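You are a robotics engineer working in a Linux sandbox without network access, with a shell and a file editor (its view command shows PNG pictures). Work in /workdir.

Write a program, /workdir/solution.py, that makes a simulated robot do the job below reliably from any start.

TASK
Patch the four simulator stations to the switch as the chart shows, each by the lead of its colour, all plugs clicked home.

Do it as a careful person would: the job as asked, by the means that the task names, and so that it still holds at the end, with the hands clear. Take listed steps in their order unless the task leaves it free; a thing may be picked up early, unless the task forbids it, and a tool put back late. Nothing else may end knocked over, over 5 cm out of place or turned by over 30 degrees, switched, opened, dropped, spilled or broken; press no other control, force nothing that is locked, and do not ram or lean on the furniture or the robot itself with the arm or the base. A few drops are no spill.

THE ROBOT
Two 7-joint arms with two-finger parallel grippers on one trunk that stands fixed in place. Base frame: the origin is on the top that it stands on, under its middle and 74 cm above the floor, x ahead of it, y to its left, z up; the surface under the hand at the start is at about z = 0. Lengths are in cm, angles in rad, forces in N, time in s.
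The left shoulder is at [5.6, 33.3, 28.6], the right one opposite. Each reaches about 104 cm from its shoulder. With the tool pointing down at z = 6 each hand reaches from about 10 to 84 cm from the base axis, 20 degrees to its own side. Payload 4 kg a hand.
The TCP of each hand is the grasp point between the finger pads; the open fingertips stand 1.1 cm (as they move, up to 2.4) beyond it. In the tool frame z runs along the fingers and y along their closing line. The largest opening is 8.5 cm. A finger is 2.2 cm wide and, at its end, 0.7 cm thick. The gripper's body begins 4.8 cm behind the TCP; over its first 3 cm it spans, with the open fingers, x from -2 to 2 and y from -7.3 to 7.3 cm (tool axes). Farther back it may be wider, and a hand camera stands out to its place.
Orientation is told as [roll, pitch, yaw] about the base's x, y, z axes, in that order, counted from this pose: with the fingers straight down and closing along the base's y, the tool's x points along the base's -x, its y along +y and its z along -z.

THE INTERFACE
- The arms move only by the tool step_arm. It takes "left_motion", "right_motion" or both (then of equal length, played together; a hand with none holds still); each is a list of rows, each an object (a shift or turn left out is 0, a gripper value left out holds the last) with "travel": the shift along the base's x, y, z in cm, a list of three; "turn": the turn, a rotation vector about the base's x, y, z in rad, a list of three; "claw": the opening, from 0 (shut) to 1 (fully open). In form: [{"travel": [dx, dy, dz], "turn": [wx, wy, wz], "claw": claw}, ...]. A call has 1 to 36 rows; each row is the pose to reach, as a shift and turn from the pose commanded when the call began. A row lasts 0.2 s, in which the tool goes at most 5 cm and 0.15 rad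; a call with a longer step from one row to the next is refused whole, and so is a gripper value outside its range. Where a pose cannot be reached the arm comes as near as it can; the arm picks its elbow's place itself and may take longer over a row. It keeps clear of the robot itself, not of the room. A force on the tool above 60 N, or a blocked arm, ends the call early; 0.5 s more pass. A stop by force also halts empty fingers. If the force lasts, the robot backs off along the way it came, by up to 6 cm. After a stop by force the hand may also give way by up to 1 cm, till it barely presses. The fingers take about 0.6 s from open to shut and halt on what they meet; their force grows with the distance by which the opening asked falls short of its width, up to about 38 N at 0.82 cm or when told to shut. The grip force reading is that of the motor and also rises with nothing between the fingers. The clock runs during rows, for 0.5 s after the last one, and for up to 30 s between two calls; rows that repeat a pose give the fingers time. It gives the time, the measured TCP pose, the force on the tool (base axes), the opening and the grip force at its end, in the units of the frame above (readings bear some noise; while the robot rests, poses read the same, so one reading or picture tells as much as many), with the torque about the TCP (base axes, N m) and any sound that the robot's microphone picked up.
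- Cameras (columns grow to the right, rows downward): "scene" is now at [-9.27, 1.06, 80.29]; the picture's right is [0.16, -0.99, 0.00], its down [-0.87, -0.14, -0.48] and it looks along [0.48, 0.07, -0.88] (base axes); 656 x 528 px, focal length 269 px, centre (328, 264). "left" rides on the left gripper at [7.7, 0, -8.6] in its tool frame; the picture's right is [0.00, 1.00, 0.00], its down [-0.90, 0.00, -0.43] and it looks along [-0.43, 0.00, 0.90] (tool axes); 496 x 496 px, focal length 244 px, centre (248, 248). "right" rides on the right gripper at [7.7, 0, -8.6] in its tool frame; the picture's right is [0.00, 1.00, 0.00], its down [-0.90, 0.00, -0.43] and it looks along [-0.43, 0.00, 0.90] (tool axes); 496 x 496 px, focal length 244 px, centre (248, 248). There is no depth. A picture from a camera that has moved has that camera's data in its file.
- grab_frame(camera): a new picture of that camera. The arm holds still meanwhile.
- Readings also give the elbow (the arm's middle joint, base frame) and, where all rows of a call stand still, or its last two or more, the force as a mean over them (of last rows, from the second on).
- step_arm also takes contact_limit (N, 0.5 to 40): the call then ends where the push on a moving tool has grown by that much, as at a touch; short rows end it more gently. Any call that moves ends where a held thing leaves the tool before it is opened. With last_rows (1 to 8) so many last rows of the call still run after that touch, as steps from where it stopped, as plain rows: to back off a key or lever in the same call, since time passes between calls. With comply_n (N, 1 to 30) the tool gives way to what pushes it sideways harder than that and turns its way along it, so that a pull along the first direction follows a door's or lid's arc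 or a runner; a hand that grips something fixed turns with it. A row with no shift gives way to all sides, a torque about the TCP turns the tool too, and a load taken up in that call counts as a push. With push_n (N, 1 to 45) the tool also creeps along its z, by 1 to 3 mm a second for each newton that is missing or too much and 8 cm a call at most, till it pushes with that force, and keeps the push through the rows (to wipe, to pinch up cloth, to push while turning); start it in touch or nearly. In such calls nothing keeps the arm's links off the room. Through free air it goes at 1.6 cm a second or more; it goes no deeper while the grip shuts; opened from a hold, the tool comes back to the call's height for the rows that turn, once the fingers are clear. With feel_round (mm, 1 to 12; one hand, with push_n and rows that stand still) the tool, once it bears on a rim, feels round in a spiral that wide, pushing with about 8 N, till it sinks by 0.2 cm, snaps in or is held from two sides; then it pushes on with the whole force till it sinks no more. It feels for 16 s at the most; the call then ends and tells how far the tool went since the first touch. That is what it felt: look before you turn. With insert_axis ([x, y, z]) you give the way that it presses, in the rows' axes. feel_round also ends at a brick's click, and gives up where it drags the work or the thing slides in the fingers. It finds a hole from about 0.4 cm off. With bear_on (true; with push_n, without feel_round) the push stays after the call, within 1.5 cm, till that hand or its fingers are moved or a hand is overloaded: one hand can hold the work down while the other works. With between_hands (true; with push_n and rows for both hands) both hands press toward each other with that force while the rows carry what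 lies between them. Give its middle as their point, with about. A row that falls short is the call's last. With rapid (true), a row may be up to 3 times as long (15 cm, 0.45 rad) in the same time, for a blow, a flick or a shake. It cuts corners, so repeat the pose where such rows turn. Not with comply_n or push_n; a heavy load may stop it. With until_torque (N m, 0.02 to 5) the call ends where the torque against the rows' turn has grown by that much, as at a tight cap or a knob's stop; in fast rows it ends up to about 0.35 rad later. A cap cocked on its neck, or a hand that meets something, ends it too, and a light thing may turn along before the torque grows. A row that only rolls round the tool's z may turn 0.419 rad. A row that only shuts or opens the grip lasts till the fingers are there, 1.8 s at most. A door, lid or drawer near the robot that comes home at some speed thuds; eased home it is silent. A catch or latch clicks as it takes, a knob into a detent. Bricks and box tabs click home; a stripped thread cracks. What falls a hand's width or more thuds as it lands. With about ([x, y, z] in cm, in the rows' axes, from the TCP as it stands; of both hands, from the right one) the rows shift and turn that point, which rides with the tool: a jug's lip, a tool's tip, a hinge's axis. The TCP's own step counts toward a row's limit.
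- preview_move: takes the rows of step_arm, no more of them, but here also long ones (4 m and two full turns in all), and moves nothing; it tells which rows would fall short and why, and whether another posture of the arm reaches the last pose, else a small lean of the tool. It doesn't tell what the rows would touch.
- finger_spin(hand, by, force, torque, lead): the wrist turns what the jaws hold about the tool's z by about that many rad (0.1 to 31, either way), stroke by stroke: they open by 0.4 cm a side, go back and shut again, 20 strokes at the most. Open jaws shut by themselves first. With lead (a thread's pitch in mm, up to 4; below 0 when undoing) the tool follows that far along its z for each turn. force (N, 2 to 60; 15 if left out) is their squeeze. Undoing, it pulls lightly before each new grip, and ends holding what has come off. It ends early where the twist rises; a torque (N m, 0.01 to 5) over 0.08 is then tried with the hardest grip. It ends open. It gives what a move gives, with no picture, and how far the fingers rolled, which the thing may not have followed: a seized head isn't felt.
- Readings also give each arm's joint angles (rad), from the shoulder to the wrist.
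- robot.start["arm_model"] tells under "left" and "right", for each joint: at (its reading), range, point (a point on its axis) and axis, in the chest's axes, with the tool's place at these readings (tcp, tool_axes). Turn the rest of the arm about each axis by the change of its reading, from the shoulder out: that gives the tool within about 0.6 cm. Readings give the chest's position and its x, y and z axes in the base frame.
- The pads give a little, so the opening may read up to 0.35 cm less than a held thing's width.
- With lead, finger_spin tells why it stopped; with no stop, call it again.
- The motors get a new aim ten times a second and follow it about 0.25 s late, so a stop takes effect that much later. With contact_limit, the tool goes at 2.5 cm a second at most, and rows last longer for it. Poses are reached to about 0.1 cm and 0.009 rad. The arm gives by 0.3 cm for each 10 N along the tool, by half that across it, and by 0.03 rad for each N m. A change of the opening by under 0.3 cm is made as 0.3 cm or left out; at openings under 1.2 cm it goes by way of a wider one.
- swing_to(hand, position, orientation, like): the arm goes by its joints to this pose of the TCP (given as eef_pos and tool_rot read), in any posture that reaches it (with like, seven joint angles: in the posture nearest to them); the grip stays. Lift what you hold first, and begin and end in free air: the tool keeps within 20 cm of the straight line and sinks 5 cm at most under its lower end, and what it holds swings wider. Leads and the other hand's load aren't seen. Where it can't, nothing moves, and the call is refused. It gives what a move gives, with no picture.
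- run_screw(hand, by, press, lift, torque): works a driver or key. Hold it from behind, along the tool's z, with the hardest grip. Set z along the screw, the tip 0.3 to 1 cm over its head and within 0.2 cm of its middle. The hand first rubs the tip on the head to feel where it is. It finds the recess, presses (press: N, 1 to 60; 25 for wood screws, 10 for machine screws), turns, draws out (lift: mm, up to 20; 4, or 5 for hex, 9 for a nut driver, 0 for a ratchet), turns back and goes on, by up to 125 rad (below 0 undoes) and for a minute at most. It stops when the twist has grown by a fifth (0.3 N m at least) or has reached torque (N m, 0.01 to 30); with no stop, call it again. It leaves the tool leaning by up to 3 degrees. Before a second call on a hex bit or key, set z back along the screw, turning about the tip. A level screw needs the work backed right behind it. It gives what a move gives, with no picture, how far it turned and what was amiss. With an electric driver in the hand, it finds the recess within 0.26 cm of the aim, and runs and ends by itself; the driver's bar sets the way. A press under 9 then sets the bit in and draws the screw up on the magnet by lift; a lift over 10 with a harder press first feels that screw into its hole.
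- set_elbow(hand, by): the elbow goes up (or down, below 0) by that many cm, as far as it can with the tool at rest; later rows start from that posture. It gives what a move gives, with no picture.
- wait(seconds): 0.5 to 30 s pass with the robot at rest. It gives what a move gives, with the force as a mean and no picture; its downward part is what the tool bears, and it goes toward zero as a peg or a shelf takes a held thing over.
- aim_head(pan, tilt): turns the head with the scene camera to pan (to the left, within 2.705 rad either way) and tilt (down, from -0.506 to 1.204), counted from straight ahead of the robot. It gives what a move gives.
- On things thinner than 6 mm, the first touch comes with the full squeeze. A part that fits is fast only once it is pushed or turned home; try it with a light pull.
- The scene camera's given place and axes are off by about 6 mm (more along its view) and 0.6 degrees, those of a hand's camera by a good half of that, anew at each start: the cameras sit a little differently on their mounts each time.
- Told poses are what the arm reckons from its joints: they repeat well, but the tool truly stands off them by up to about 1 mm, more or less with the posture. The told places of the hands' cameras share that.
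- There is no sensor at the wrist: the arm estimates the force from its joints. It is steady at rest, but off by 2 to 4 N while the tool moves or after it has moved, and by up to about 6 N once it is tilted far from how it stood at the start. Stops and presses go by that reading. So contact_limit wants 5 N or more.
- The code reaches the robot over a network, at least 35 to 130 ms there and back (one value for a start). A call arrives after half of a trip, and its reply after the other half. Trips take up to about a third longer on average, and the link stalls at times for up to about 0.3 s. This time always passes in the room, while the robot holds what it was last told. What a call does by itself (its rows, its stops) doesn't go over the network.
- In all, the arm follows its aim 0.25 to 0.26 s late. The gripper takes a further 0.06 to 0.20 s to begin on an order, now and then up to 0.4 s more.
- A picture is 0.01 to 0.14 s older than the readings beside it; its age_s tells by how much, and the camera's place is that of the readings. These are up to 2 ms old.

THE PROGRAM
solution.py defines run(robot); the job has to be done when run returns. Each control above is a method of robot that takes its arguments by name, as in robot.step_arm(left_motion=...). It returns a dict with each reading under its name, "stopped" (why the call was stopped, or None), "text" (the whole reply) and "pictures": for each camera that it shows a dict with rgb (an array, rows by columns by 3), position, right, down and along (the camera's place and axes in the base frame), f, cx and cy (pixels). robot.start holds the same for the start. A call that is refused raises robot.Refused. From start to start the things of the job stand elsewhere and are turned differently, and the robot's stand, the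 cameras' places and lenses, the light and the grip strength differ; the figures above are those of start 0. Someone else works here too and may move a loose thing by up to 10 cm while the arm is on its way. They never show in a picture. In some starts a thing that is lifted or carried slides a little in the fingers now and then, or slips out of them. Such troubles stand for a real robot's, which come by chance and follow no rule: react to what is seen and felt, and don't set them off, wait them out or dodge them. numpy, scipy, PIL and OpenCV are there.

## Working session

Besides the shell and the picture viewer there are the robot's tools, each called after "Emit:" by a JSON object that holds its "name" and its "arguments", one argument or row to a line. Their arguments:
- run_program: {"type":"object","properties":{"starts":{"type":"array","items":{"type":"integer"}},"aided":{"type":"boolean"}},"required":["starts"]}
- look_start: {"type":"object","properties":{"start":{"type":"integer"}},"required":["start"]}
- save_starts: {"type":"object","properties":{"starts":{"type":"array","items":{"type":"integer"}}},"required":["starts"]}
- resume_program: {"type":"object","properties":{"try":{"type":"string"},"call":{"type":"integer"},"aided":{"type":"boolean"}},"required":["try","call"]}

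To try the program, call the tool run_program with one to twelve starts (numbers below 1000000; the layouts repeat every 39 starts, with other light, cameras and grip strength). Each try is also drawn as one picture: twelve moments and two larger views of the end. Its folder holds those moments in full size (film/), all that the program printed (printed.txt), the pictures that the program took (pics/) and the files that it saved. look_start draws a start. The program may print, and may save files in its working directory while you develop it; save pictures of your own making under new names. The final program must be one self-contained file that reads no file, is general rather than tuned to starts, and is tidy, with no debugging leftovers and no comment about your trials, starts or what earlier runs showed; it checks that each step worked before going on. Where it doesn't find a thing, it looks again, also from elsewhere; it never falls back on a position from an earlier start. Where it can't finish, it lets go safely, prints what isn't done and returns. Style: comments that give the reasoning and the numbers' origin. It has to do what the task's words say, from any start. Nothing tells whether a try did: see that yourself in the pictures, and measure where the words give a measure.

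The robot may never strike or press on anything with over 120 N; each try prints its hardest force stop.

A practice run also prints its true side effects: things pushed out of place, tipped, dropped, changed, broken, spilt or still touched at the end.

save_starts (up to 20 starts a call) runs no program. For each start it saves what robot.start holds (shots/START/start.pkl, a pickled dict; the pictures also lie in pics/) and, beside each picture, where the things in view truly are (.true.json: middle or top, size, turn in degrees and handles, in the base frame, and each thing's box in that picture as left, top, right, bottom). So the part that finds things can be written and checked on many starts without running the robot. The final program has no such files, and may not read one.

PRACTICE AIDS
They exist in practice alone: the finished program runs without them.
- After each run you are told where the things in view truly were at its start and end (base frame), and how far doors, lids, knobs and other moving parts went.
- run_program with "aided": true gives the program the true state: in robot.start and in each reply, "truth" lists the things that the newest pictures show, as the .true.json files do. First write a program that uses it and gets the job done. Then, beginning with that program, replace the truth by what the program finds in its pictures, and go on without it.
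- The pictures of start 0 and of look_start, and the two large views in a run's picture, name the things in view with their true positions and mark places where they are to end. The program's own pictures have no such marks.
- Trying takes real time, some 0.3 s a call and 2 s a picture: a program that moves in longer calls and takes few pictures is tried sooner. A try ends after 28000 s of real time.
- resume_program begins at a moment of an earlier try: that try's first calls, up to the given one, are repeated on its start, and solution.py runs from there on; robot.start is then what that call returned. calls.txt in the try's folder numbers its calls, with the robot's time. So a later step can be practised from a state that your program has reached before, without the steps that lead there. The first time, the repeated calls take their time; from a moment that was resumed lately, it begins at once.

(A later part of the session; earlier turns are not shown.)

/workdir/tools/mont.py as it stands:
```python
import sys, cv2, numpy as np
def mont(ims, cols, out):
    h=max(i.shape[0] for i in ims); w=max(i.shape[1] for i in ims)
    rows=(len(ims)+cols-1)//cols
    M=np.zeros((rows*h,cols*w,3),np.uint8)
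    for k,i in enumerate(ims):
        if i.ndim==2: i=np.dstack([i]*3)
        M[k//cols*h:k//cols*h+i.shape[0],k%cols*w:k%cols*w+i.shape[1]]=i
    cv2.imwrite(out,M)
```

View /workdir/v/sc0.png

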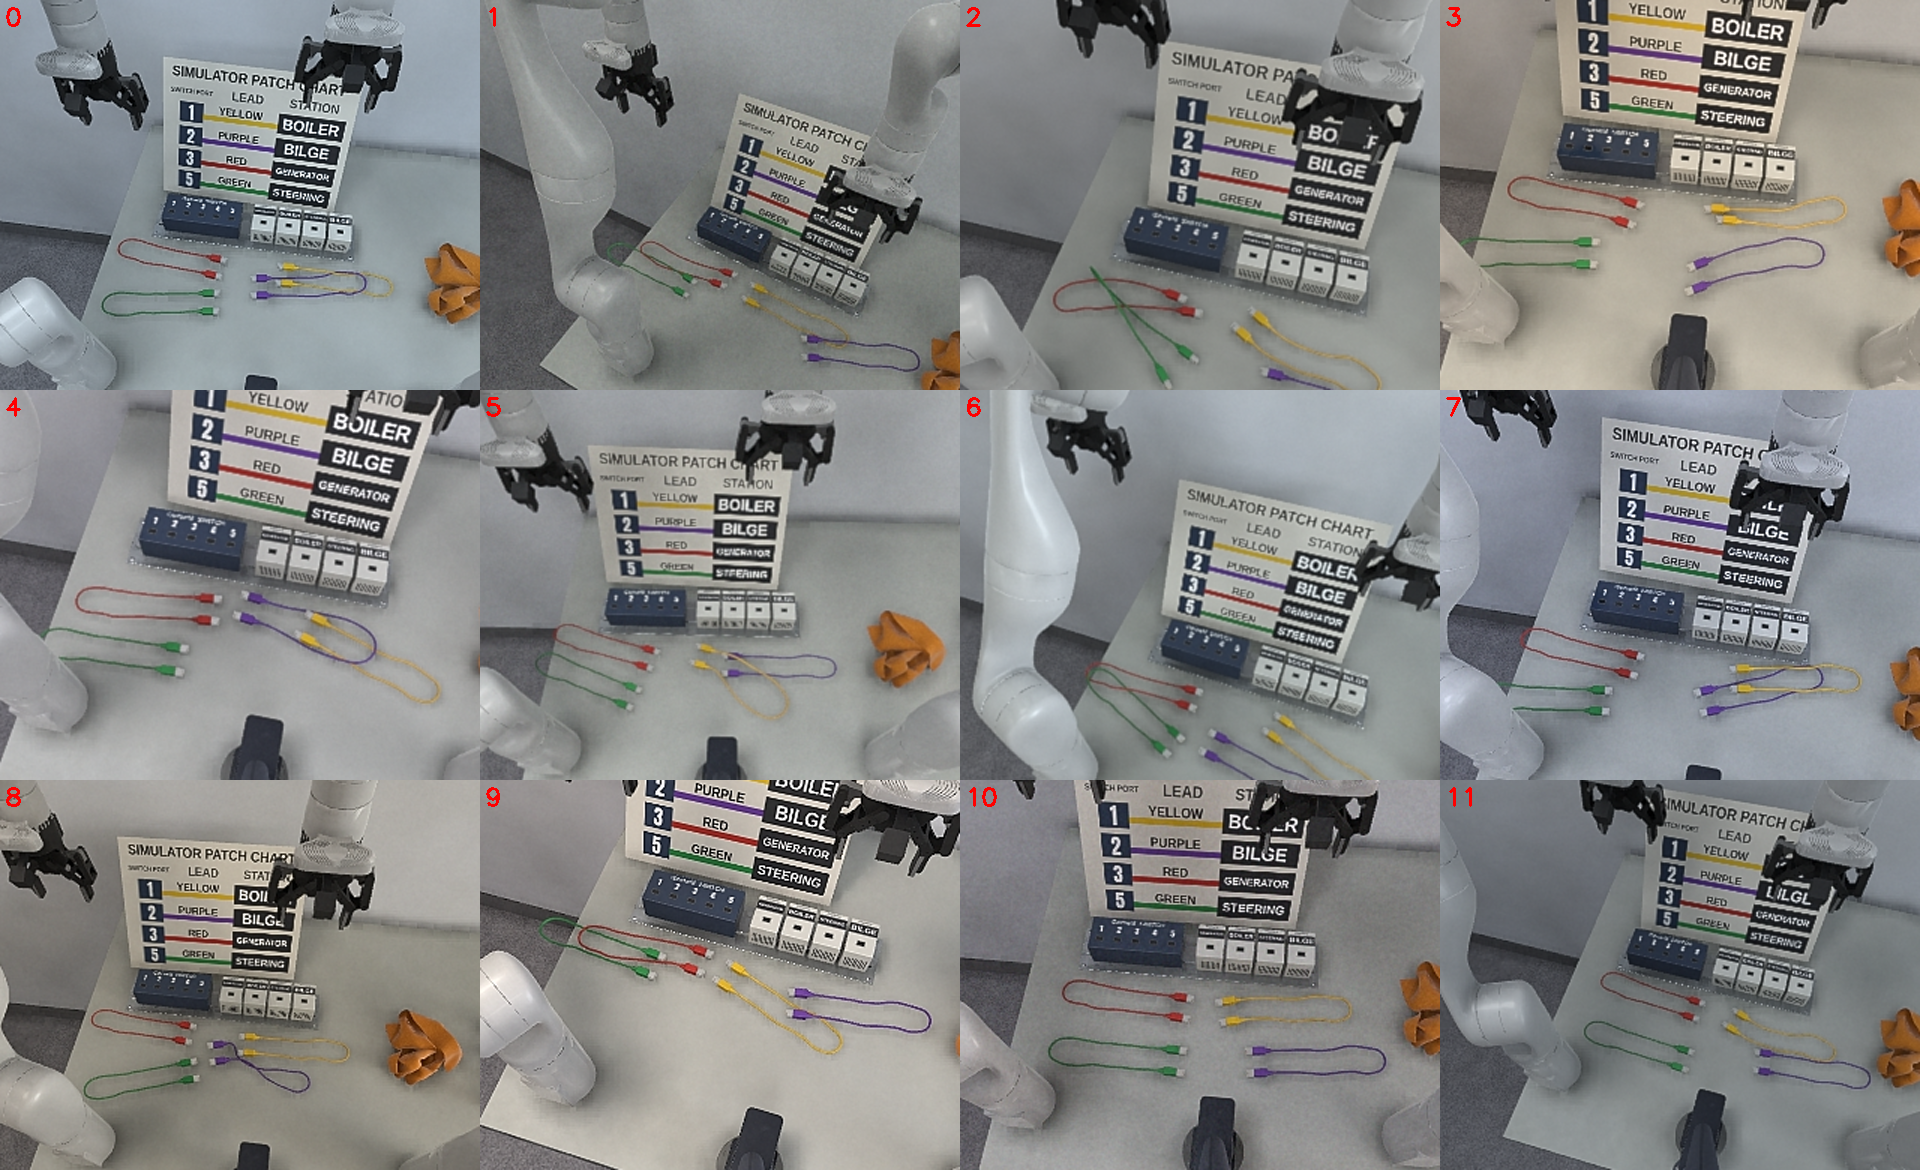

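View /workdir/v/sc12.png

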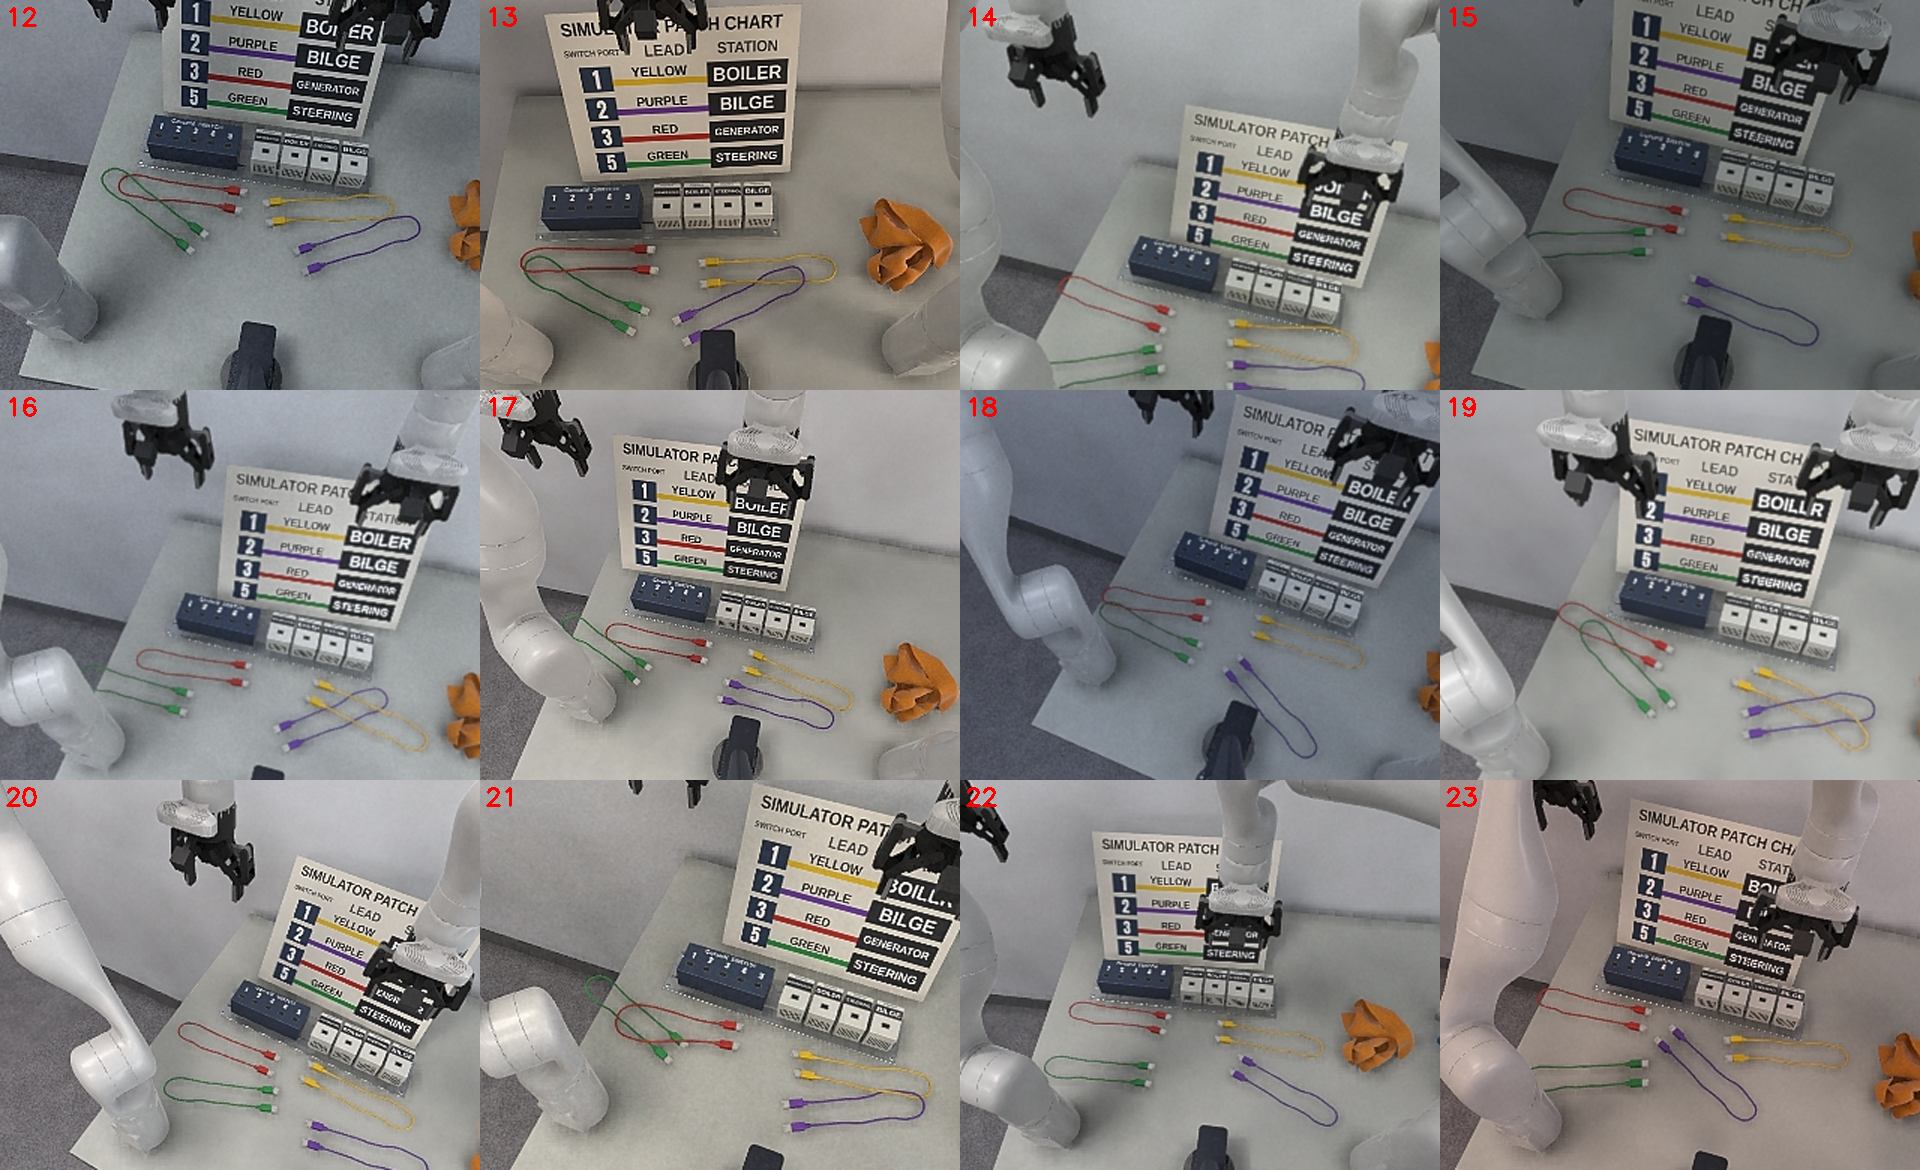

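View /workdir/v/sc24.png

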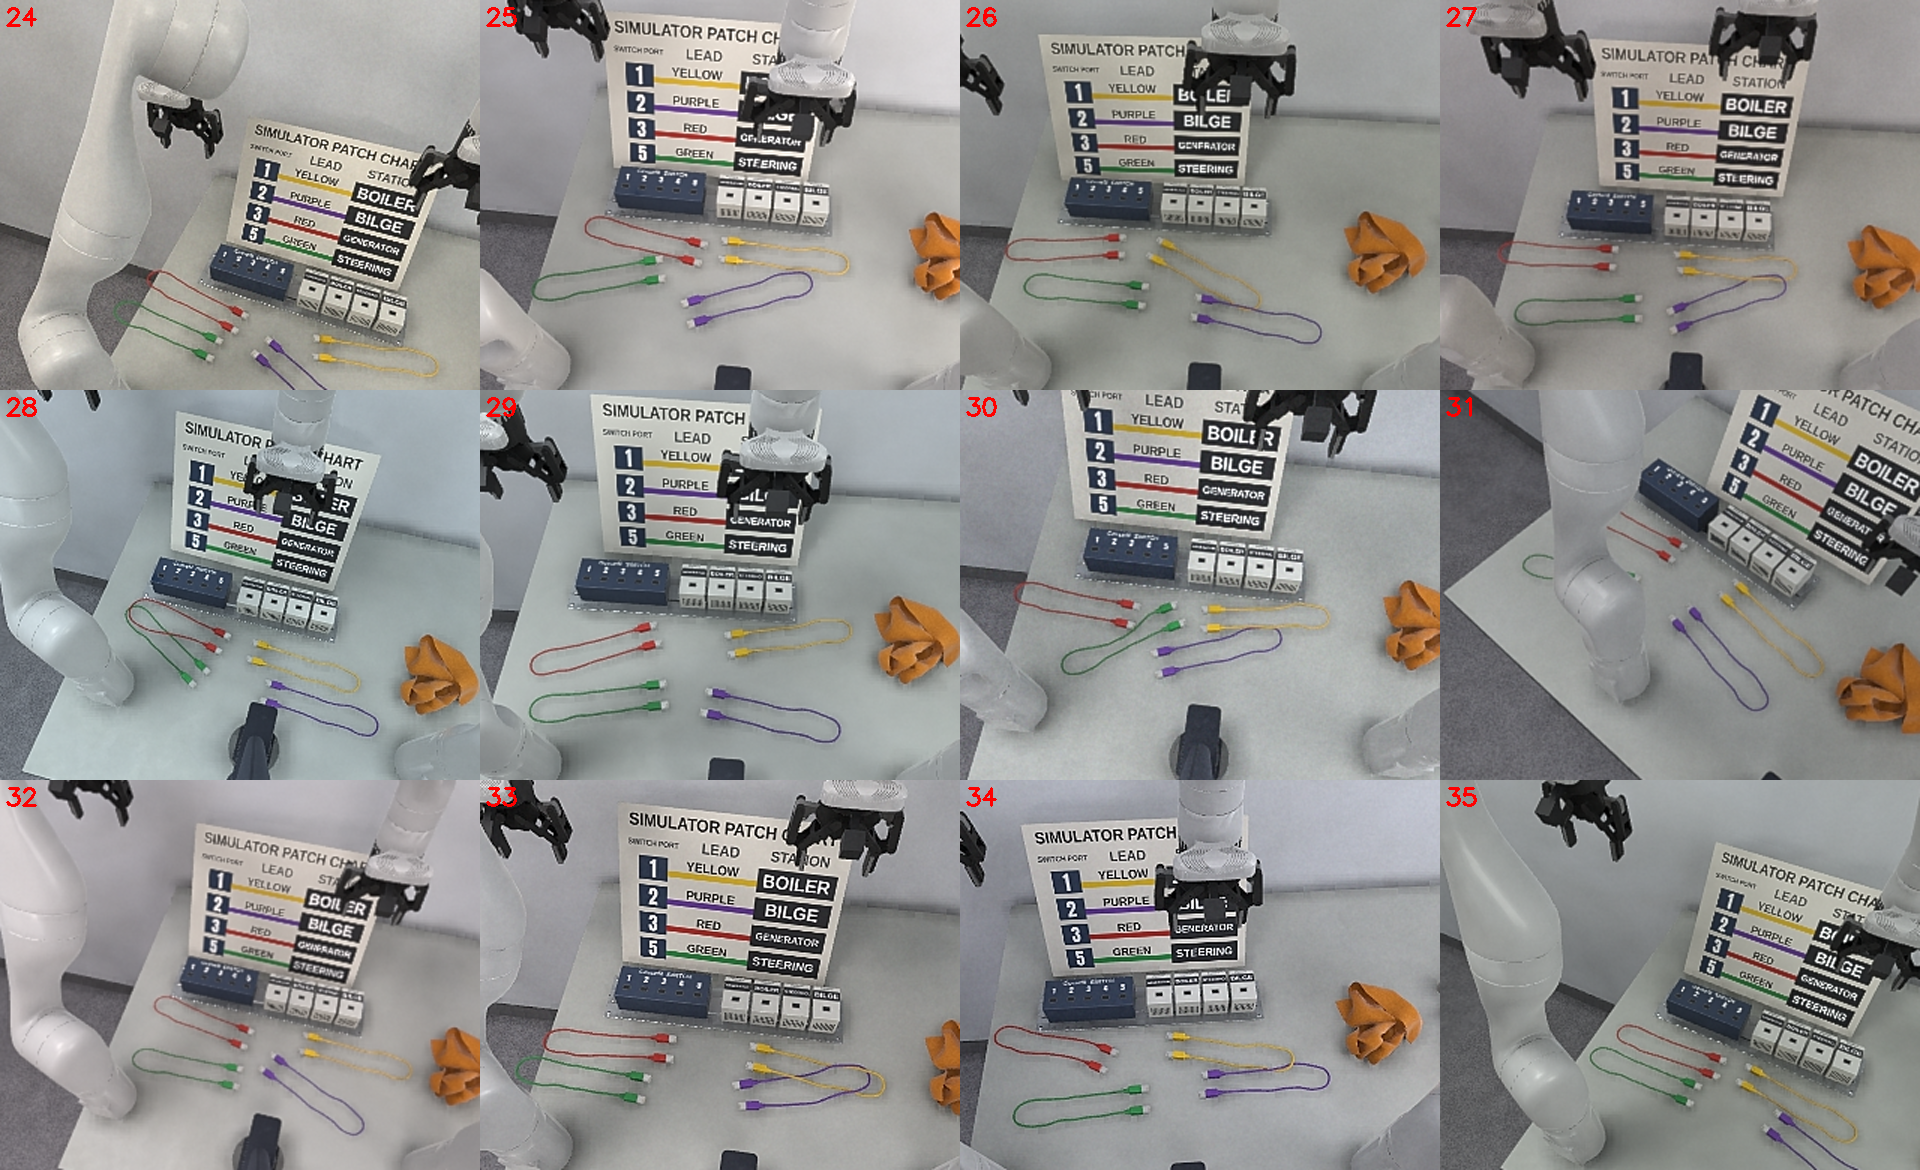

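```bash
cd /workdir; python3 -c "
import json,pickle,glob
for s in range(39):
    T={}
    for c in ['scene','left','right']:
        for t in json.load(open(f'shots/{s}/pics/000_{c}.true.json'))['things']:
            T[(t['name'],tuple(t['centre']))]=t
    st=pickle.load(open(f'shots/{s}/start.pkl','rb'))
    out=[]
    for (n,c),t in sorted(T.items()):
        if 'plug' in n: out.append(f\"{n[0]}({c[0]:.0f},{c[1]:.0f},{c[2]:.1f}|{t['yaw']:.0f},{t['tilt']})\")
        elif 'lead' in n: pass
        else: out.append(f\"{n} {c} {t.get('yaw')}\")
    print(s,' '.join(out))
"
```

```text
0 g(21,12,0.7|-171,90) g(26,13,0.7|-171,90) patch chart (60.4, 8.4, 13.3) -92.0 p(27,3,0.7|9,90) p(31,3,0.7|9,90) r(30,13,0.7|175,90) r(34,13,0.7|175,90) y(30,-2,0.7|4,90) y(34,-2,0.7|1,88)
1 g(24,31,0.7|-180,90) g(28,32,0.7|174,89) orange cloth (34.7, -30.3, 1.9) None patch chart (59.6, 17.9, 13.3) -90.0 p(24,-1,0.7|23,90) p(28,1,0.7|24,88) r(30,25,0.7|-173,90) r(34,24,0.7|-171,90) y(30,17,0.7|-1,90) y(34,17,0.7|-1,90)
2 g(14,13,0.7|-158,90) g(19,10,0.7|156,90) patch chart (56.2, 5.2, 13.3) -89.0 p(15,-3,0.7|-1,90) p(19,-3,0.7|-1,90) r(26,12,0.7|-175,90) r(28,15,0.7|171,90) y(25,3,0.7|-32,90) y(28,1,0.7|-32,90)
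3 g(17,19,0.7|-174,90) g(21,19,0.7|-174,90) patch chart (56.2, 7.8, 13.3) -92.0 p(15,-1,0.7|28,90) p(19,-0,0.7|30,90) r(26,13,0.7|167,90) r(30,12,0.7|167,90) y(28,-5,0.7|1,90) y(30,-2,0.7|6,90)
4 g(14,16,0.7|-178,90) g(19,16,0.7|-178,90) patch chart (55.7, 3.8, 13.3) -93.0 p(26,7,0.7|-8,90) p(30,6,0.7|-8,90) r(25,12,0.7|-174,90) r(29,13,0.7|-174,90) y(25,-4,0.7|-19,90) y(29,-5,0.7|-19,90)
5 g(16,21,0.7|159,90) g(20,19,0.7|159,90) patch chart (56.3, 8.1, 13.3) -92.0 p(24,-1,0.7|1,90) p(28,-1,0.7|1,90) r(25,17,0.7|164,90) r(29,16,0.7|164,90) y(26,6,0.7|-16,90) y(30,5,0.7|-16,90)
6 g(15,19,0.7|159,90) g(19,17,0.7|157,90) orange cloth (29.7, -40.3, 1.9) None patch chart (55.6, 10.4, 13.3) -89.0 p(17,10,0.7|-9,90) p(22,9,0.7|-9,90) r(26,17,0.7|179,90) r(29,17,0.7|-177,90) y(25,-0,0.7|-20,90) y(29,-2,0.7|-20,90)
7 g(16,21,0.7|-173,90) g(21,21,0.7|-173,90) patch chart (57.1, 7.7, 13.3) -92.0 p(20,0,0.7|22,90) p(24,2,0.7|25,90) r(25,17,0.7|174,90) r(29,17,0.7|174,90) y(26,-5,0.7|10,90) y(30,-4,0.7|13,89)
8 g(22,15,0.7|-162,90) g(26,16,0.7|-162,90) patch chart (61.1, 15.4, 13.3) -89.0 p(27,10,0.7|15,90) p(31,11,0.7|15,90) r(31,19,0.7|175,90) r(35,18,0.7|175,90) y(30,4,0.7|3,90) y(34,4,0.7|3,90)
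9 g(28,27,0.7|174,90) g(32,27,0.7|174,90) orange cloth (34.7, -35.3, 1.9) None patch chart (61.9, 19.7, 13.3) -90.0 p(28,-1,0.7|10,90) p(32,0,0.7|10,90) r(31,19,0.7|175,90) r(35,19,0.7|175,90) y(30,14,0.7|-19,90) y(34,12,0.7|-19,90)
10 g(14,8,0.7|179,90) g(18,8,0.7|179,90) orange cloth (29.7, -40.3, 1.9) None patch chart (55.3, 8.4, 13.3) -89.0 p(15,-7,0.7|7,90) p(19,-6,0.7|7,90) r(24,8,0.7|176,90) r(29,8,0.7|176,90) y(24,-1,0.7|14,90) y(28,0,0.7|14,90)
11 g(13,8,0.7|177,90) g(17,8,0.7|177,90) patch chart (56.1, 6.5, 13.3) -88.0 p(17,-9,0.7|7,90) p(21,-9,0.7|7,90) r(25,9,0.7|175,90) r(30,8,0.7|175,90) y(25,-0,0.7|-20,90) y(29,-2,0.7|-20,90)
12 g(22,16,0.7|151,90) g(26,14,0.7|152,90) orange cloth (34.7, -40.3, 1.9) None patch chart (61.8, 6.0, 13.3) -89.0 p(21,-8,0.7|29,90) p(25,-6,0.7|29,90) r(31,8,0.7|176,90) r(35,8,0.7|180,90) y(30,-0,0.7|17,90) y(34,1,0.7|17,90)
13 g(10,16,0.7|152,90) g(14,14,0.7|158,90) patch chart (51.4, 5.9, 13.3) -88.0 p(8,4,0.7|25,90) p(12,6,0.7|25,90) r(22,13,0.7|175,90) r(26,13,0.7|178,90) y(18,1,0.7|2,88) y(23,1,0.7|2,90)
14 g(21,20,0.7|-154,90) g(25,22,0.7|-154,90) orange cloth (34.7, -35.3, 1.9) None patch chart (59.7, 5.6, 13.3) -90.0 p(22,5,0.7|14,90) p(26,6,0.7|14,90) r(30,22,0.7|174,90) r(34,22,0.7|174,90) y(31,7,0.7|9,90) y(35,7,0.7|9,90)
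15 g(19,16,0.7|-164,90) g(23,18,0.7|-164,90) patch chart (55.7, 11.0, 13.3) -92.0 p(12,5,0.7|-6,90) p(16,5,0.7|-6,90) r(25,12,0.7|-178,90) r(29,12,0.7|-178,90) y(26,1,0.7|6,90) y(30,2,0.7|6,90)
16 g(16,21,0.7|178,90) g(20,20,0.7|178,90) patch chart (55.8, 0.1, 13.3) -86.0 p(15,-3,0.7|37,90) p(18,-1,0.7|37,90) r(26,10,0.7|-175,90) r(30,10,0.7|-175,90) y(26,-6,0.7|-15,88) y(30,-7,0.7|-10,89)
17 g(13,26,0.7|153,90) g(16,25,0.7|159,90) patch chart (51.6, 18.2, 13.3) -86.0 p(12,5,0.7|-1,90) p(16,5,0.7|-5,90) r(20,13,0.7|179,90) r(25,13,0.7|180,90) y(20,1,0.7|-7,90) y(25,1,0.7|-15,90)
18 g(14,15,0.7|174,90) g(19,15,0.7|-180,90) patch chart (56.3, 2.0, 13.3) -88.0 p(15,5,0.7|-28,90) p(18,3,0.7|-28,90) r(25,16,0.7|-170,90) r(29,17,0.7|-163,90) y(26,2,0.7|3,90) y(30,3,0.7|3,90)
19 g(21,15,0.7|150,90) g(24,12,0.7|146,90) patch chart (60.1, 10.7, 13.3) -87.0 p(21,-4,0.7|25,90) p(25,-3,0.7|31,88) r(30,17,0.7|167,88) r(34,16,0.7|167,90) y(30,-0,0.7|-8,90) y(34,-4,0.7|-6,90)
20 g(22,12,0.7|-159,90) g(26,14,0.7|-159,90) orange cloth (34.7, -35.3, 1.9) None patch chart (61.9, 9.5, 13.3) -93.0 p(19,2,0.7|11,90) p(23,2,0.7|11,90) r(29,17,0.7|-177,90) r(34,17,0.7|-177,90) y(32,8,0.7|0,90) y(36,8,0.7|0,90)
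21 g(19,23,0.7|158,90) g(23,22,0.7|158,90) patch chart (57.6, 1.2, 13.3) -89.0 p(15,-3,0.7|27,90) p(19,-2,0.7|25,90) r(26,12,0.7|-170,90) r(30,13,0.7|-170,90) y(25,-2,0.7|9,90) y(29,-1,0.7|10,90)
22 g(18,17,0.7|-179,90) g(22,17,0.7|-179,90) orange cloth (34.7, -35.3, 1.9) None patch chart (60.9, 12.7, 13.3) -88.0 p(22,-4,0.7|-24,90) p(26,-6,0.7|-24,90) r(31,16,0.7|171,90) r(35,15,0.7|171,90) y(31,0,0.7|-3,90) y(35,-0,0.7|-3,90)
23 g(19,17,0.7|-161,90) g(23,18,0.7|-161,90) orange cloth (34.7, -35.3, 1.9) None patch chart (60.7, 12.2, 13.3) -93.0 p(29,15,0.7|-30,90) p(32,13,0.7|-30,90) r(31,22,0.7|-179,90) r(36,22,0.7|-179,90) y(30,0,0.7|18,90) y(34,1,0.7|18,90)
24 g(22,21,0.7|175,90) g(26,20,0.7|175,90) orange cloth (34.7, -40.3, 1.9) None patch chart (61.4, 6.4, 13.3) -90.0 p(26,10,0.7|-23,90) p(29,8,0.7|-23,90) r(30,18,0.7|169,90) r(34,17,0.7|169,90) y(30,-2,0.7|12,90) y(34,-1,0.7|12,90)
25 g(25,16,0.7|-164,90) g(29,18,0.7|-164,90) orange cloth (34.7, -40.3, 1.9) None patch chart (59.8, 8.9, 13.3) -90.0 p(17,7,0.7|24,90) p(21,9,0.7|24,90) r(29,10,0.7|170,90) r(33,9,0.7|170,90) y(30,3,0.7|0,90) y(34,3,0.7|-1,90)
26 g(20,14,0.7|177,90) g(24,14,0.7|177,90) patch chart (60.0, 15.1, 13.3) -88.0 p(18,2,0.7|-8,90) p(23,1,0.7|-9,89) r(31,20,0.7|-174,90) r(35,21,0.7|-174,90) y(31,12,0.7|-26,90) y(35,10,0.7|-26,90)
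27 g(16,11,0.7|-174,90) g(20,12,0.7|-174,90) patch chart (56.7, 1.3, 13.3) -90.0 p(14,2,0.7|26,90) p(18,3,0.7|28,90) r(27,18,0.7|-180,90) r(31,18,0.7|-180,90) y(27,1,0.7|-3,90) y(30,2,0.7|-1,90)
28 g(11,17,0.7|150,90) g(15,15,0.7|150,90) patch chart (51.9, 10.8, 13.3) -92.0 p(11,-1,0.7|-3,90) p(15,-1,0.7|-3,90) r(20,14,0.7|168,90) r(24,13,0.7|168,90) y(19,4,0.7|-3,90) y(23,4,0.7|-3,90)
29 g(18,13,0.7|-169,90) g(23,14,0.7|-169,90) orange cloth (34.7, -35.3, 1.9) None patch chart (62.1, 8.3, 13.3) -91.0 p(18,4,0.7|-8,90) p(22,3,0.7|-8,90) r(31,16,0.7|-159,90) r(35,17,0.7|-159,90) y(30,-1,0.7|14,90) y(34,0,0.7|14,90)
30 g(25,7,0.7|-150,90) g(29,9,0.7|-150,90) patch chart (56.9, 11.3, 13.3) -90.0 p(15,8,0.7|21,90) p(19,10,0.7|21,90) r(24,17,0.7|174,90) r(28,17,0.7|174,90) y(25,1,0.7|10,89) y(29,1,0.7|7,90)
31 air duster can (23.3, -22.0, 5.0) -90.0 g(22,47,0.7|-154,90) lens brush (29.9, -22.0, 4.8) -90.0 orange cloth (34.7, -5.3, 1.9) None p(20,33,0.7|-11,90) p(25,32,0.7|-11,90) r(31,45,0.7|-173,90) r(35,46,0.7|-173,90) small spray bottle (36.6, -22.0, 5.0) -90.0 swab tube (43.3, -22.0, 4.0) -90.0 y(31,30,0.7|-6,90) y(35,29,0.7|-7,90)
32 g(14,9,0.7|-178,90) g(19,9,0.7|-178,90) orange cloth (29.7, -40.3, 1.9) None patch chart (55.0, 7.4, 13.3) -92.0 p(19,2,0.7|-24,90) p(23,1,0.7|-24,90) r(24,10,0.7|169,90) r(28,9,0.7|169,90) y(26,-6,0.7|-2,90) y(30,-6,0.7|-2,90)
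33 g(17,20,0.7|177,90) g(21,20,0.7|177,90) patch chart (55.7, 7.4, 13.3) -92.0 p(18,-1,0.7|8,90) p(22,1,0.7|17,90) r(25,16,0.7|-177,90) r(30,16,0.7|-177,90) y(26,-1,0.7|-8,88) y(30,-2,0.7|-6,90)
34 g(20,8,0.7|-176,90) g(24,9,0.7|-176,90) patch chart (61.5, 6.0, 13.3) -90.0 p(22,-5,0.7|2,90) p(26,-5,0.7|0,89) r(29,16,0.7|152,90) r(33,14,0.7|152,90) y(31,1,0.7|-11,90) y(35,1,0.7|-10,90)
35 g(22,18,0.7|-178,90) g(26,18,0.7|-178,90) orange cloth (34.7, -35.3, 1.9) None patch chart (62.1, 12.6, 13.3) -91.0 p(23,0,0.7|-14,90) p(28,-1,0.7|-14,90) r(30,16,0.7|-177,90) r(34,16,0.7|-177,90) y(31,9,0.7|-6,90) y(35,8,0.7|-6,90)
36 g(22,25,0.7|169,90) g(25,26,0.7|167,90) orange cloth (34.7, -35.3, 1.9) None patch chart (61.7, 11.4, 13.3) -90.0 p(20,4,0.7|35,90) p(24,6,0.7|33,90) r(30,22,0.7|-176,90) r(34,23,0.7|-175,90) y(31,-0,0.7|-18,88) y(35,-1,0.7|-10,89)
37 g(19,22,0.7|168,90) g(23,21,0.7|168,90) patch chart (56.3, -1.3, 13.3) -89.0 p(16,7,0.7|-8,90) p(20,6,0.7|-8,90) r(25,14,0.7|164,90) r(29,13,0.7|164,90) y(25,-3,0.7|27,90) y(29,-1,0.7|27,90)
38 g(26,4,0.7|177,90) g(30,4,0.7|177,90) patch chart (55.4, 4.3, 13.3) -91.0 p(14,-3,0.7|-20,90) p(18,-5,0.7|-20,90) r(26,10,0.7|-179,90) r(30,10,0.7|-179,90) y(24,-4,0.7|26,90) y(28,-2,0.7|26,90)
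```

```bash
cd /workdir; cat > tools/base.py <<'E'
import numpy as np, cv2, pickle
from scipy.spatial.transform import Rotation as Rot
R0=np.diag([-1.,1,-1])
def rotm(rpy): return Rot.from_euler('xyz',rpy).as_matrix()@R0
def rpy(R): return Rot.from_matrix(R@R0.T).as_euler('xyz')
class Arm:
    def __init__(s,robot,side):
        s.r=robot; s.side=side
        s.p=np.array(robot.start[side+'_eef_pos'],float); s.R=rotm(robot.start[side+'_tool_rot'])
    def rows(s,p,R,claw=None,step=4.0,ang=0.13):
        d=np.array(p,float)-s.p; w=Rot.from_matrix(R@s.R.T).as_rotvec()
        n=max(1,int(np.ceil(max(np.linalg.norm(d)/step,np.linalg.norm(w)/ang))))
        rows=[dict(travel=list(d*(k+1)/n),turn=list(w*(k+1)/n)) for k in range(n)]
        if claw is not None:
            for r in rows: r['claw']=claw
        return rows
    def go(s,p,R=None,claw=None,hold=0,step=4.0,ang=0.13,**kw):
        if R is None: R=s.R
        rows=s.rows(p,R,claw,step,ang); rows+= [rows[-1]]*hold
        o=s.r.step_arm(**{s.side+'_motion':rows},**kw)
        s.p=np.array(p,float); s.R=R
        if o['stopped']:
            s.p=np.array(o[s.side+'_eef_pos'],float); s.R=rotm(o[s.side+'_tool_rot'])
        print(s.side,'->',np.round(p,2),o[s.side+'_eef_pos'],o[s.side+'_tool_rot'],'F',o[s.side+'_force'],'w',o[s.side+'_gripper_width'],'q',o[s.side+'_joint angles'],o['stopped'],list(o['pictures'].keys()))
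        return o
E
cat tools/base.py > solution.py; cat >> solution.py <<'E'
def run(robot):
    print([m for m in dir(robot) if not m.startswith('_')])
    L=Arm(robot,'left'); R=Arm(robot,'right')
    pics=[]
    def snap(c):
        o=robot.grab_frame(camera=c); pics.append((c,o)); return o
    o=R.go([45,-2,20],rotm([0,0,0])); print(o['text']); print(o.keys())
    print(snap('right')['text'])
    R.go([43,-2,12],rotm([0,0.3,0])); snap('right')
    R.go([42,-2,9],rotm([0,0.0,0])); snap('right')
    R.go([35,-2,12],rotm([0,0,0])); snap('right')
    R.go([34,0,4],rotm([0,0,0])); snap('right')
    R.go([30,-15,25],rotm([0,0,0]))
    L.go([43,18,20],rotm([0,0,0])); snap('left')
    L.go([43,18,12],rotm([0,0.3,0])); snap('left')
    L.go([42,18,9],rotm([0,0.0,0])); snap('left')
    L.go([34,13,12],rotm([0,0.0,0])); snap('left')
    L.go([34,13,4],rotm([0,0.0,0])); snap('left')
    L.go([34,13,20],rotm([0,0.0,0])); snap('scene')
    pickle.dump(pics,open('pics.pkl','wb'))
E
```

```text
(no output)
```

Emit:
{"name": "run_program", "arguments": {
  "starts": [0],
  "aided": true
}}

```text
start 0: the program ran to its end; ended at 19 s after 23 calls; force stops 0; side effects: none; picture: runs/003_start0/film.png
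truly, at the start (base frame, cm): red patch lead middle [33.3, 26.4, 0.3]; red network plug middle [29.9, 13.2, 0.7], turned 175.0 degrees; red network plug middle [34.1, 12.8, 0.7], turned 175.0 degrees; yellow patch lead middle [32.8, -15.8, 0.4]; yellow network plug middle [30.2, -2.3, 0.7], turned 4.0 degrees; yellow network plug middle [34.4, -2.3, 0.7], turned 1.0 degrees; green patch lead middle [21.4, 25.9, 0.3]; green network plug middle [21.4, 12.2, 0.7], turned -171.0 degrees; green network plug middle [25.6, 12.9, 0.7], turned -171.0 degrees; purple patch lead middle [31.2, -10.3, 0.4]; purple network plug middle [26.6, 2.7, 0.7], turned 9.0 degrees; purple network plug middle [30.6, 3.3, 0.7], turned 9.0 degrees; patch chart middle [60.4, 8.4, 13.3], turned -92.0 degrees
truly, at the end (base frame, cm): red patch lead middle [33.3, 26.4, 0.3]; red network plug middle [29.9, 13.2, 0.7], turned 175.0 degrees; red network plug middle [34.1, 12.8, 0.7], turned 175.0 degrees; yellow patch lead middle [32.8, -15.8, 0.4]; yellow network plug middle [30.2, -2.3, 0.7], turned 4.0 degrees; yellow network plug middle [34.4, -2.3, 0.7], turned 1.0 degrees; green patch lead middle [21.4, 25.9, 0.3]; green network plug middle [21.4, 12.2, 0.7], turned -171.0 degrees; green network plug middle [25.6, 12.9, 0.7], turned -171.0 degrees; purple patch lead middle [31.2, -10.3, 0.4]; purple network plug middle [26.6, 2.7, 0.7], turned 9.0 degrees; purple network plug middle [30.6, 3.3, 0.7], turned 9.0 degrees; patch chart middle [60.4, 8.4, 13.3], turned -92.0 degrees; orange cloth middle [34.7, -40.3, 1.9], its own corners [[27.6, -34.1, 2.8], [32.4, -40.0, 0.1], [30.6, -46.3, 0.1], [41.6, -33.2, 0.1]], 27% lying open
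-0.8, -1.2, -0.5]
right_ft_torque: [0.14, -0.14, -0.04]
right_gripper_width: 8.51
right_grip_force: 0.0
right_joint angles: [0.497, 0.56, -0.276, 1.477, 0.162, 1.127, 2.339]
right_elbow: [25.82, -22.89, 64.3]
right joints allow a turn about the tool's z of: [6.283, -1.396]
chest position: [0.01, 0.01, 28.58]
chest axes: [[1.0, 0.0, 0.0], [0.0, 1.0, 0.0], [0.0, 0.0, 1.0]]
head pan, tilt: [0.155, 1.066]
dict_keys(['stopped', 'text', 'clock', 'left_eef_pos', 'left_tool_rot', 'left_force', 'left_ft_torque', 'left_gripper_width', 'left_grip_force', 'left_joint angles', 'left_elbow', 'right_eef_pos', 'right_tool_rot', 'right_force', 'right_ft_torque', 'right_gripper_width', 'right_grip_force', 'right_joint angles', 'right_elbow', "right joints allow a turn about the tool's z of", 'chest position', 'chest axes', 'head pan, tilt', 'truth', 'pictures'])
taken
right -> [43 -2 12] [42.95, -1.98, 12.09] [0.002, 0.3, 0.004] F [-2.0, 0.1, 1.1] w 8.51 q [0.421, 0.796, -0.309, 1.372, 0.037, 1.237, 2.461] None []
right -> [42 -2  9] [41.96, -2.02, 8.96] [0.0, -0.002, 0.0] F [-0.2, -1.0, -0.2] w 8.51 q [0.567, 0.661, -0.218, 1.709, 0.19, 0.792, 2.267] None []
right -> [35 -2 12] [34.98, -1.96, 12.0] [0.0, -0.004, 0.0] F [0.3, -1.8, -0.4] w 8.51 q [0.66, 0.52, -0.225, 1.854, 0.162, 0.782, 2.171] None []
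right -> [34  0  4] [33.99, -0.0, 3.99] [-0.002, -0.002, 0.0] F [-0.1, -0.8, 0.3] w 8.51 q [0.737, 0.689, -0.188, 1.89, 0.222, 0.583, 2.072] None []
right -> [ 30 -15  25] [29.93, -15.01, 25.0] [0.0, -0.002, 0.0] F [-0.5, -1.1, -0.5] w 8.51 q [0.386, 0.058, -0.269, 2.0, 0.019, 1.084, 2.478] None []
left -> [43 18 20] [42.98, 17.96, 19.92] [0.0, 0.0, 0.0] F [-0.5, -0.3, 0.0] w 8.51 q [-0.382, 0.628, -1.194, 1.799, 0.637, 1.166, 2.124] None []
left -> [43 18 12] [42.98, 17.95, 11.98] [0.0, 0.304, 0.0] F [-0.9, -0.6, 0.1] w 8.51 q [-0.271, 0.925, -1.065, 1.632, 0.611, 1.304, 2.208] None []
left -> [42 18  9] [41.98, 18.04, 9.01] [-0.002, 0.0, 0.002] F [-0.1, -0.4, 0.4] w 8.51 q [-0.264, 0.761, -1.0, 1.981, 0.845, 0.888, 1.941] None []
left -> [34 13 12] [33.88, 13.01, 11.98] [0.0, -0.002, 0.002] F [-0.6, -1.2, -0.7] w 8.51 q [-0.127, 0.628, -1.073, 2.094, 0.747, 0.866, 1.749] None []
left -> [34 13  4] [33.9, 13.03, 3.96] [-0.002, 0.004, 0.002] F [-1.2, 0.4, 0.8] w 8.51 q [0.019, 0.773, -0.864, 2.168, 1.0, 0.679, 1.543] None []
left -> [34 13 20] [34.05, 13.04, 20.06] [-0.005, -0.002, 0.002] F [-0.2, 0.2, 0.2] w 8.51 q [-0.286, 0.515, -1.267, 1.965, 0.562, 1.077, 1.913] None []
```

```bash
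cd /workdir; ls runs/003_start0 runs/003_start0/pics; head -30 runs/003_start0/printed.txt; cat runs/003_start0/calls.txt | head -30; python3 -c "
import sys,glob; sys.path.insert(0,'tools')
from mont import *
f=sorted(glob.glob('runs/003_start0/pics/*.png'))
print(f)
mont([cv2.imread(x) for x in f if 'right' in x and '000' not in x.split('/')[-1]],3,'v/a.png')
mont([cv2.imread(x) for x in f if 'left' in x and '000' not in x.split('/')[-1]],3,'v/b.png')
"
```

```text
runs/003_start0:
calls.txt
film
film.png
pics
pics.pkl
printed.txt
solution.py

runs/003_start0/pics:
000_left.json
000_left.png
000_right.json
000_right.png
000_scene.json
000_scene.png
002_right.json
002_right.png
004_right.json
004_right.png
006_right.json
006_right.png
009_right.json
009_right.png
011_right.json
011_right.png
015_left.json
015_left.png
017_left.json
017_left.png
019_left.json
019_left.png
021_left.json
021_left.png
024_left.json
024_left.png
026_scene.json
026_scene.png
['Refused', 'start']
right -> [45 -2 20] [45.03, -1.98, 19.95] [0.0, 0.0, 0.0] F [-0.8, -1.2, -0.5] w 8.51 q [0.497, 0.56, -0.276, 1.477, 0.162, 1.127, 2.339] None []
clock: 1.8
left_eef_pos: [43.62, 32.44, 29.46]
left_tool_rot: [-0.002, -0.002, 0.0]
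left_force: [-0.2, 0.1, -0.3]
left_ft_torque: [-0.01, -0.01, -0.01]
left_gripper_width: 8.51
left_grip_force: 0.0
left_joint angles: [-0.909, 0.539, -1.429, 1.67, 0.541, 1.412, 2.55]
left_elbow: [18.09, 50.3, 64.98]
right_eef_pos: [45.03, -1.98, 19.95]
right_tool_rot: [0.0, 0.0, 0.0]
right_force: [-0.8, -1.2, -0.5]
right_ft_torque: [0.14, -0.14, -0.04]
right_gripper_width: 8.51
right_grip_force: 0.0
right_joint angles: [0.497, 0.56, -0.276, 1.477, 0.162, 1.127, 2.339]
right_elbow: [25.82, -22.89, 64.3]
right joints allow a turn about the tool's z of: [6.283, -1.396]
chest position: [0.01, 0.01, 28.58]
chest axes: [[1.0, 0.0, 0.0], [0.0, 1.0, 0.0], [0.0, 0.0, 1.0]]
head pan, tilt: [0.155, 1.066]
dict_keys(['stopped', 'text', 'clock', 'left_eef_pos', 'left_tool_rot', 'left_force', 'left_ft_torque', 'left_gripper_width', 'left_grip_force', 'left_joint angles', 'left_elbow', 'right_eef_pos', 'right_tool_rot', 'right_force', 'right_ft_torque', 'right_gripper_width', 'right_grip_force', 'right_joint angles', 'right_elbow', "right joints allow a turn about the tool's z of", 'chest position', 'chest axes', 'head pan, tilt', 'truth', 'pictures'])
taken
right -> [43 -2 12] [42.95, -1.98, 12.09] [0.002, 0.3, 0.004] F [-2.0, 0.1, 1.1] w 8.51 q [0.421, 0.796, -0.309, 1.372, 0.037, 1.237, 2.461] None []
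right -> [42 -2  9] [41.96, -2.02, 8.96] [0.0, -0.002, 0.0] F [-0.2, -1.0, -0.2] w 8.51 q [0.567, 0.661, -0.218, 1.709, 0.19, 0.792, 2.267] None []
right -> [35 -2 12] [34.98, -1.96, 12.0] [0.0, -0.004, 0.0] F [0.3, -1.8, -0.4] w 8.51 q [0.66, 0.52, -0.225, 1.854, 0.162, 0.782, 2.171] None []
right -> [34  0  4] [33.99, -0.0, 3.99] [-0.002, -0.002, 0.0] F [-0.1, -0.8, 0.3] w 8.51 q [0.737, 0.689, -0.188, 1.89, 0.222, 0.583, 2.072] None []
right -> [ 30 -15  25] [29.93, -15.01, 25.0] [0.0, -0.002, 0.0] F [-0.5, -1.1, -0.5] w 8.51 q [0.386, 0.058, -0.269, 2.0, 0.019, 1.084, 2.478] None []
1 1.8 s step_arm
2 1.9 s grab_frame
3 3.2 s step_arm
4 3.4 s grab_frame
5 4.6 s step_arm
6 4.8 s grab_frame
7 6.0 s step_arm
8 6.2 s grab_frame
9 7.5 s step_arm
10 7.6 s grab_frame
11 9.8 s step_arm
12 11.6 s step_arm
13 11.7 s grab_frame
14 13.0 s step_arm
15 13.2 s grab_frame
16 14.4 s step_arm
17 14.6 s grab_frame
18 15.9 s step_arm
19 16.0 s grab_frame
20 17.1 s step_arm
21 17.2 s grab_frame
22 18.7 s step_arm
23 18.8 s grab_frame
['runs/003_start0/pics/000_left.png', 'runs/003_start0/pics/000_right.png', 'runs/003_start0/pics/000_scene.png', 'runs/003_start0/pics/002_right.png', 'runs/003_start0/pics/004_right.png', 'runs/003_start0/pics/006_right.png', 'runs/003_start0/pics/009_right.png', 'runs/003_start0/pics/011_right.png', 'runs/003_start0/pics/015_left.png', 'runs/003_start0/pics/017_left.png', 'runs/003_start0/pics/019_left.png', 'runs/003_start0/pics/021_left.png', 'runs/003_start0/pics/024_left.png', 'runs/003_start0/pics/026_scene.png']
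```

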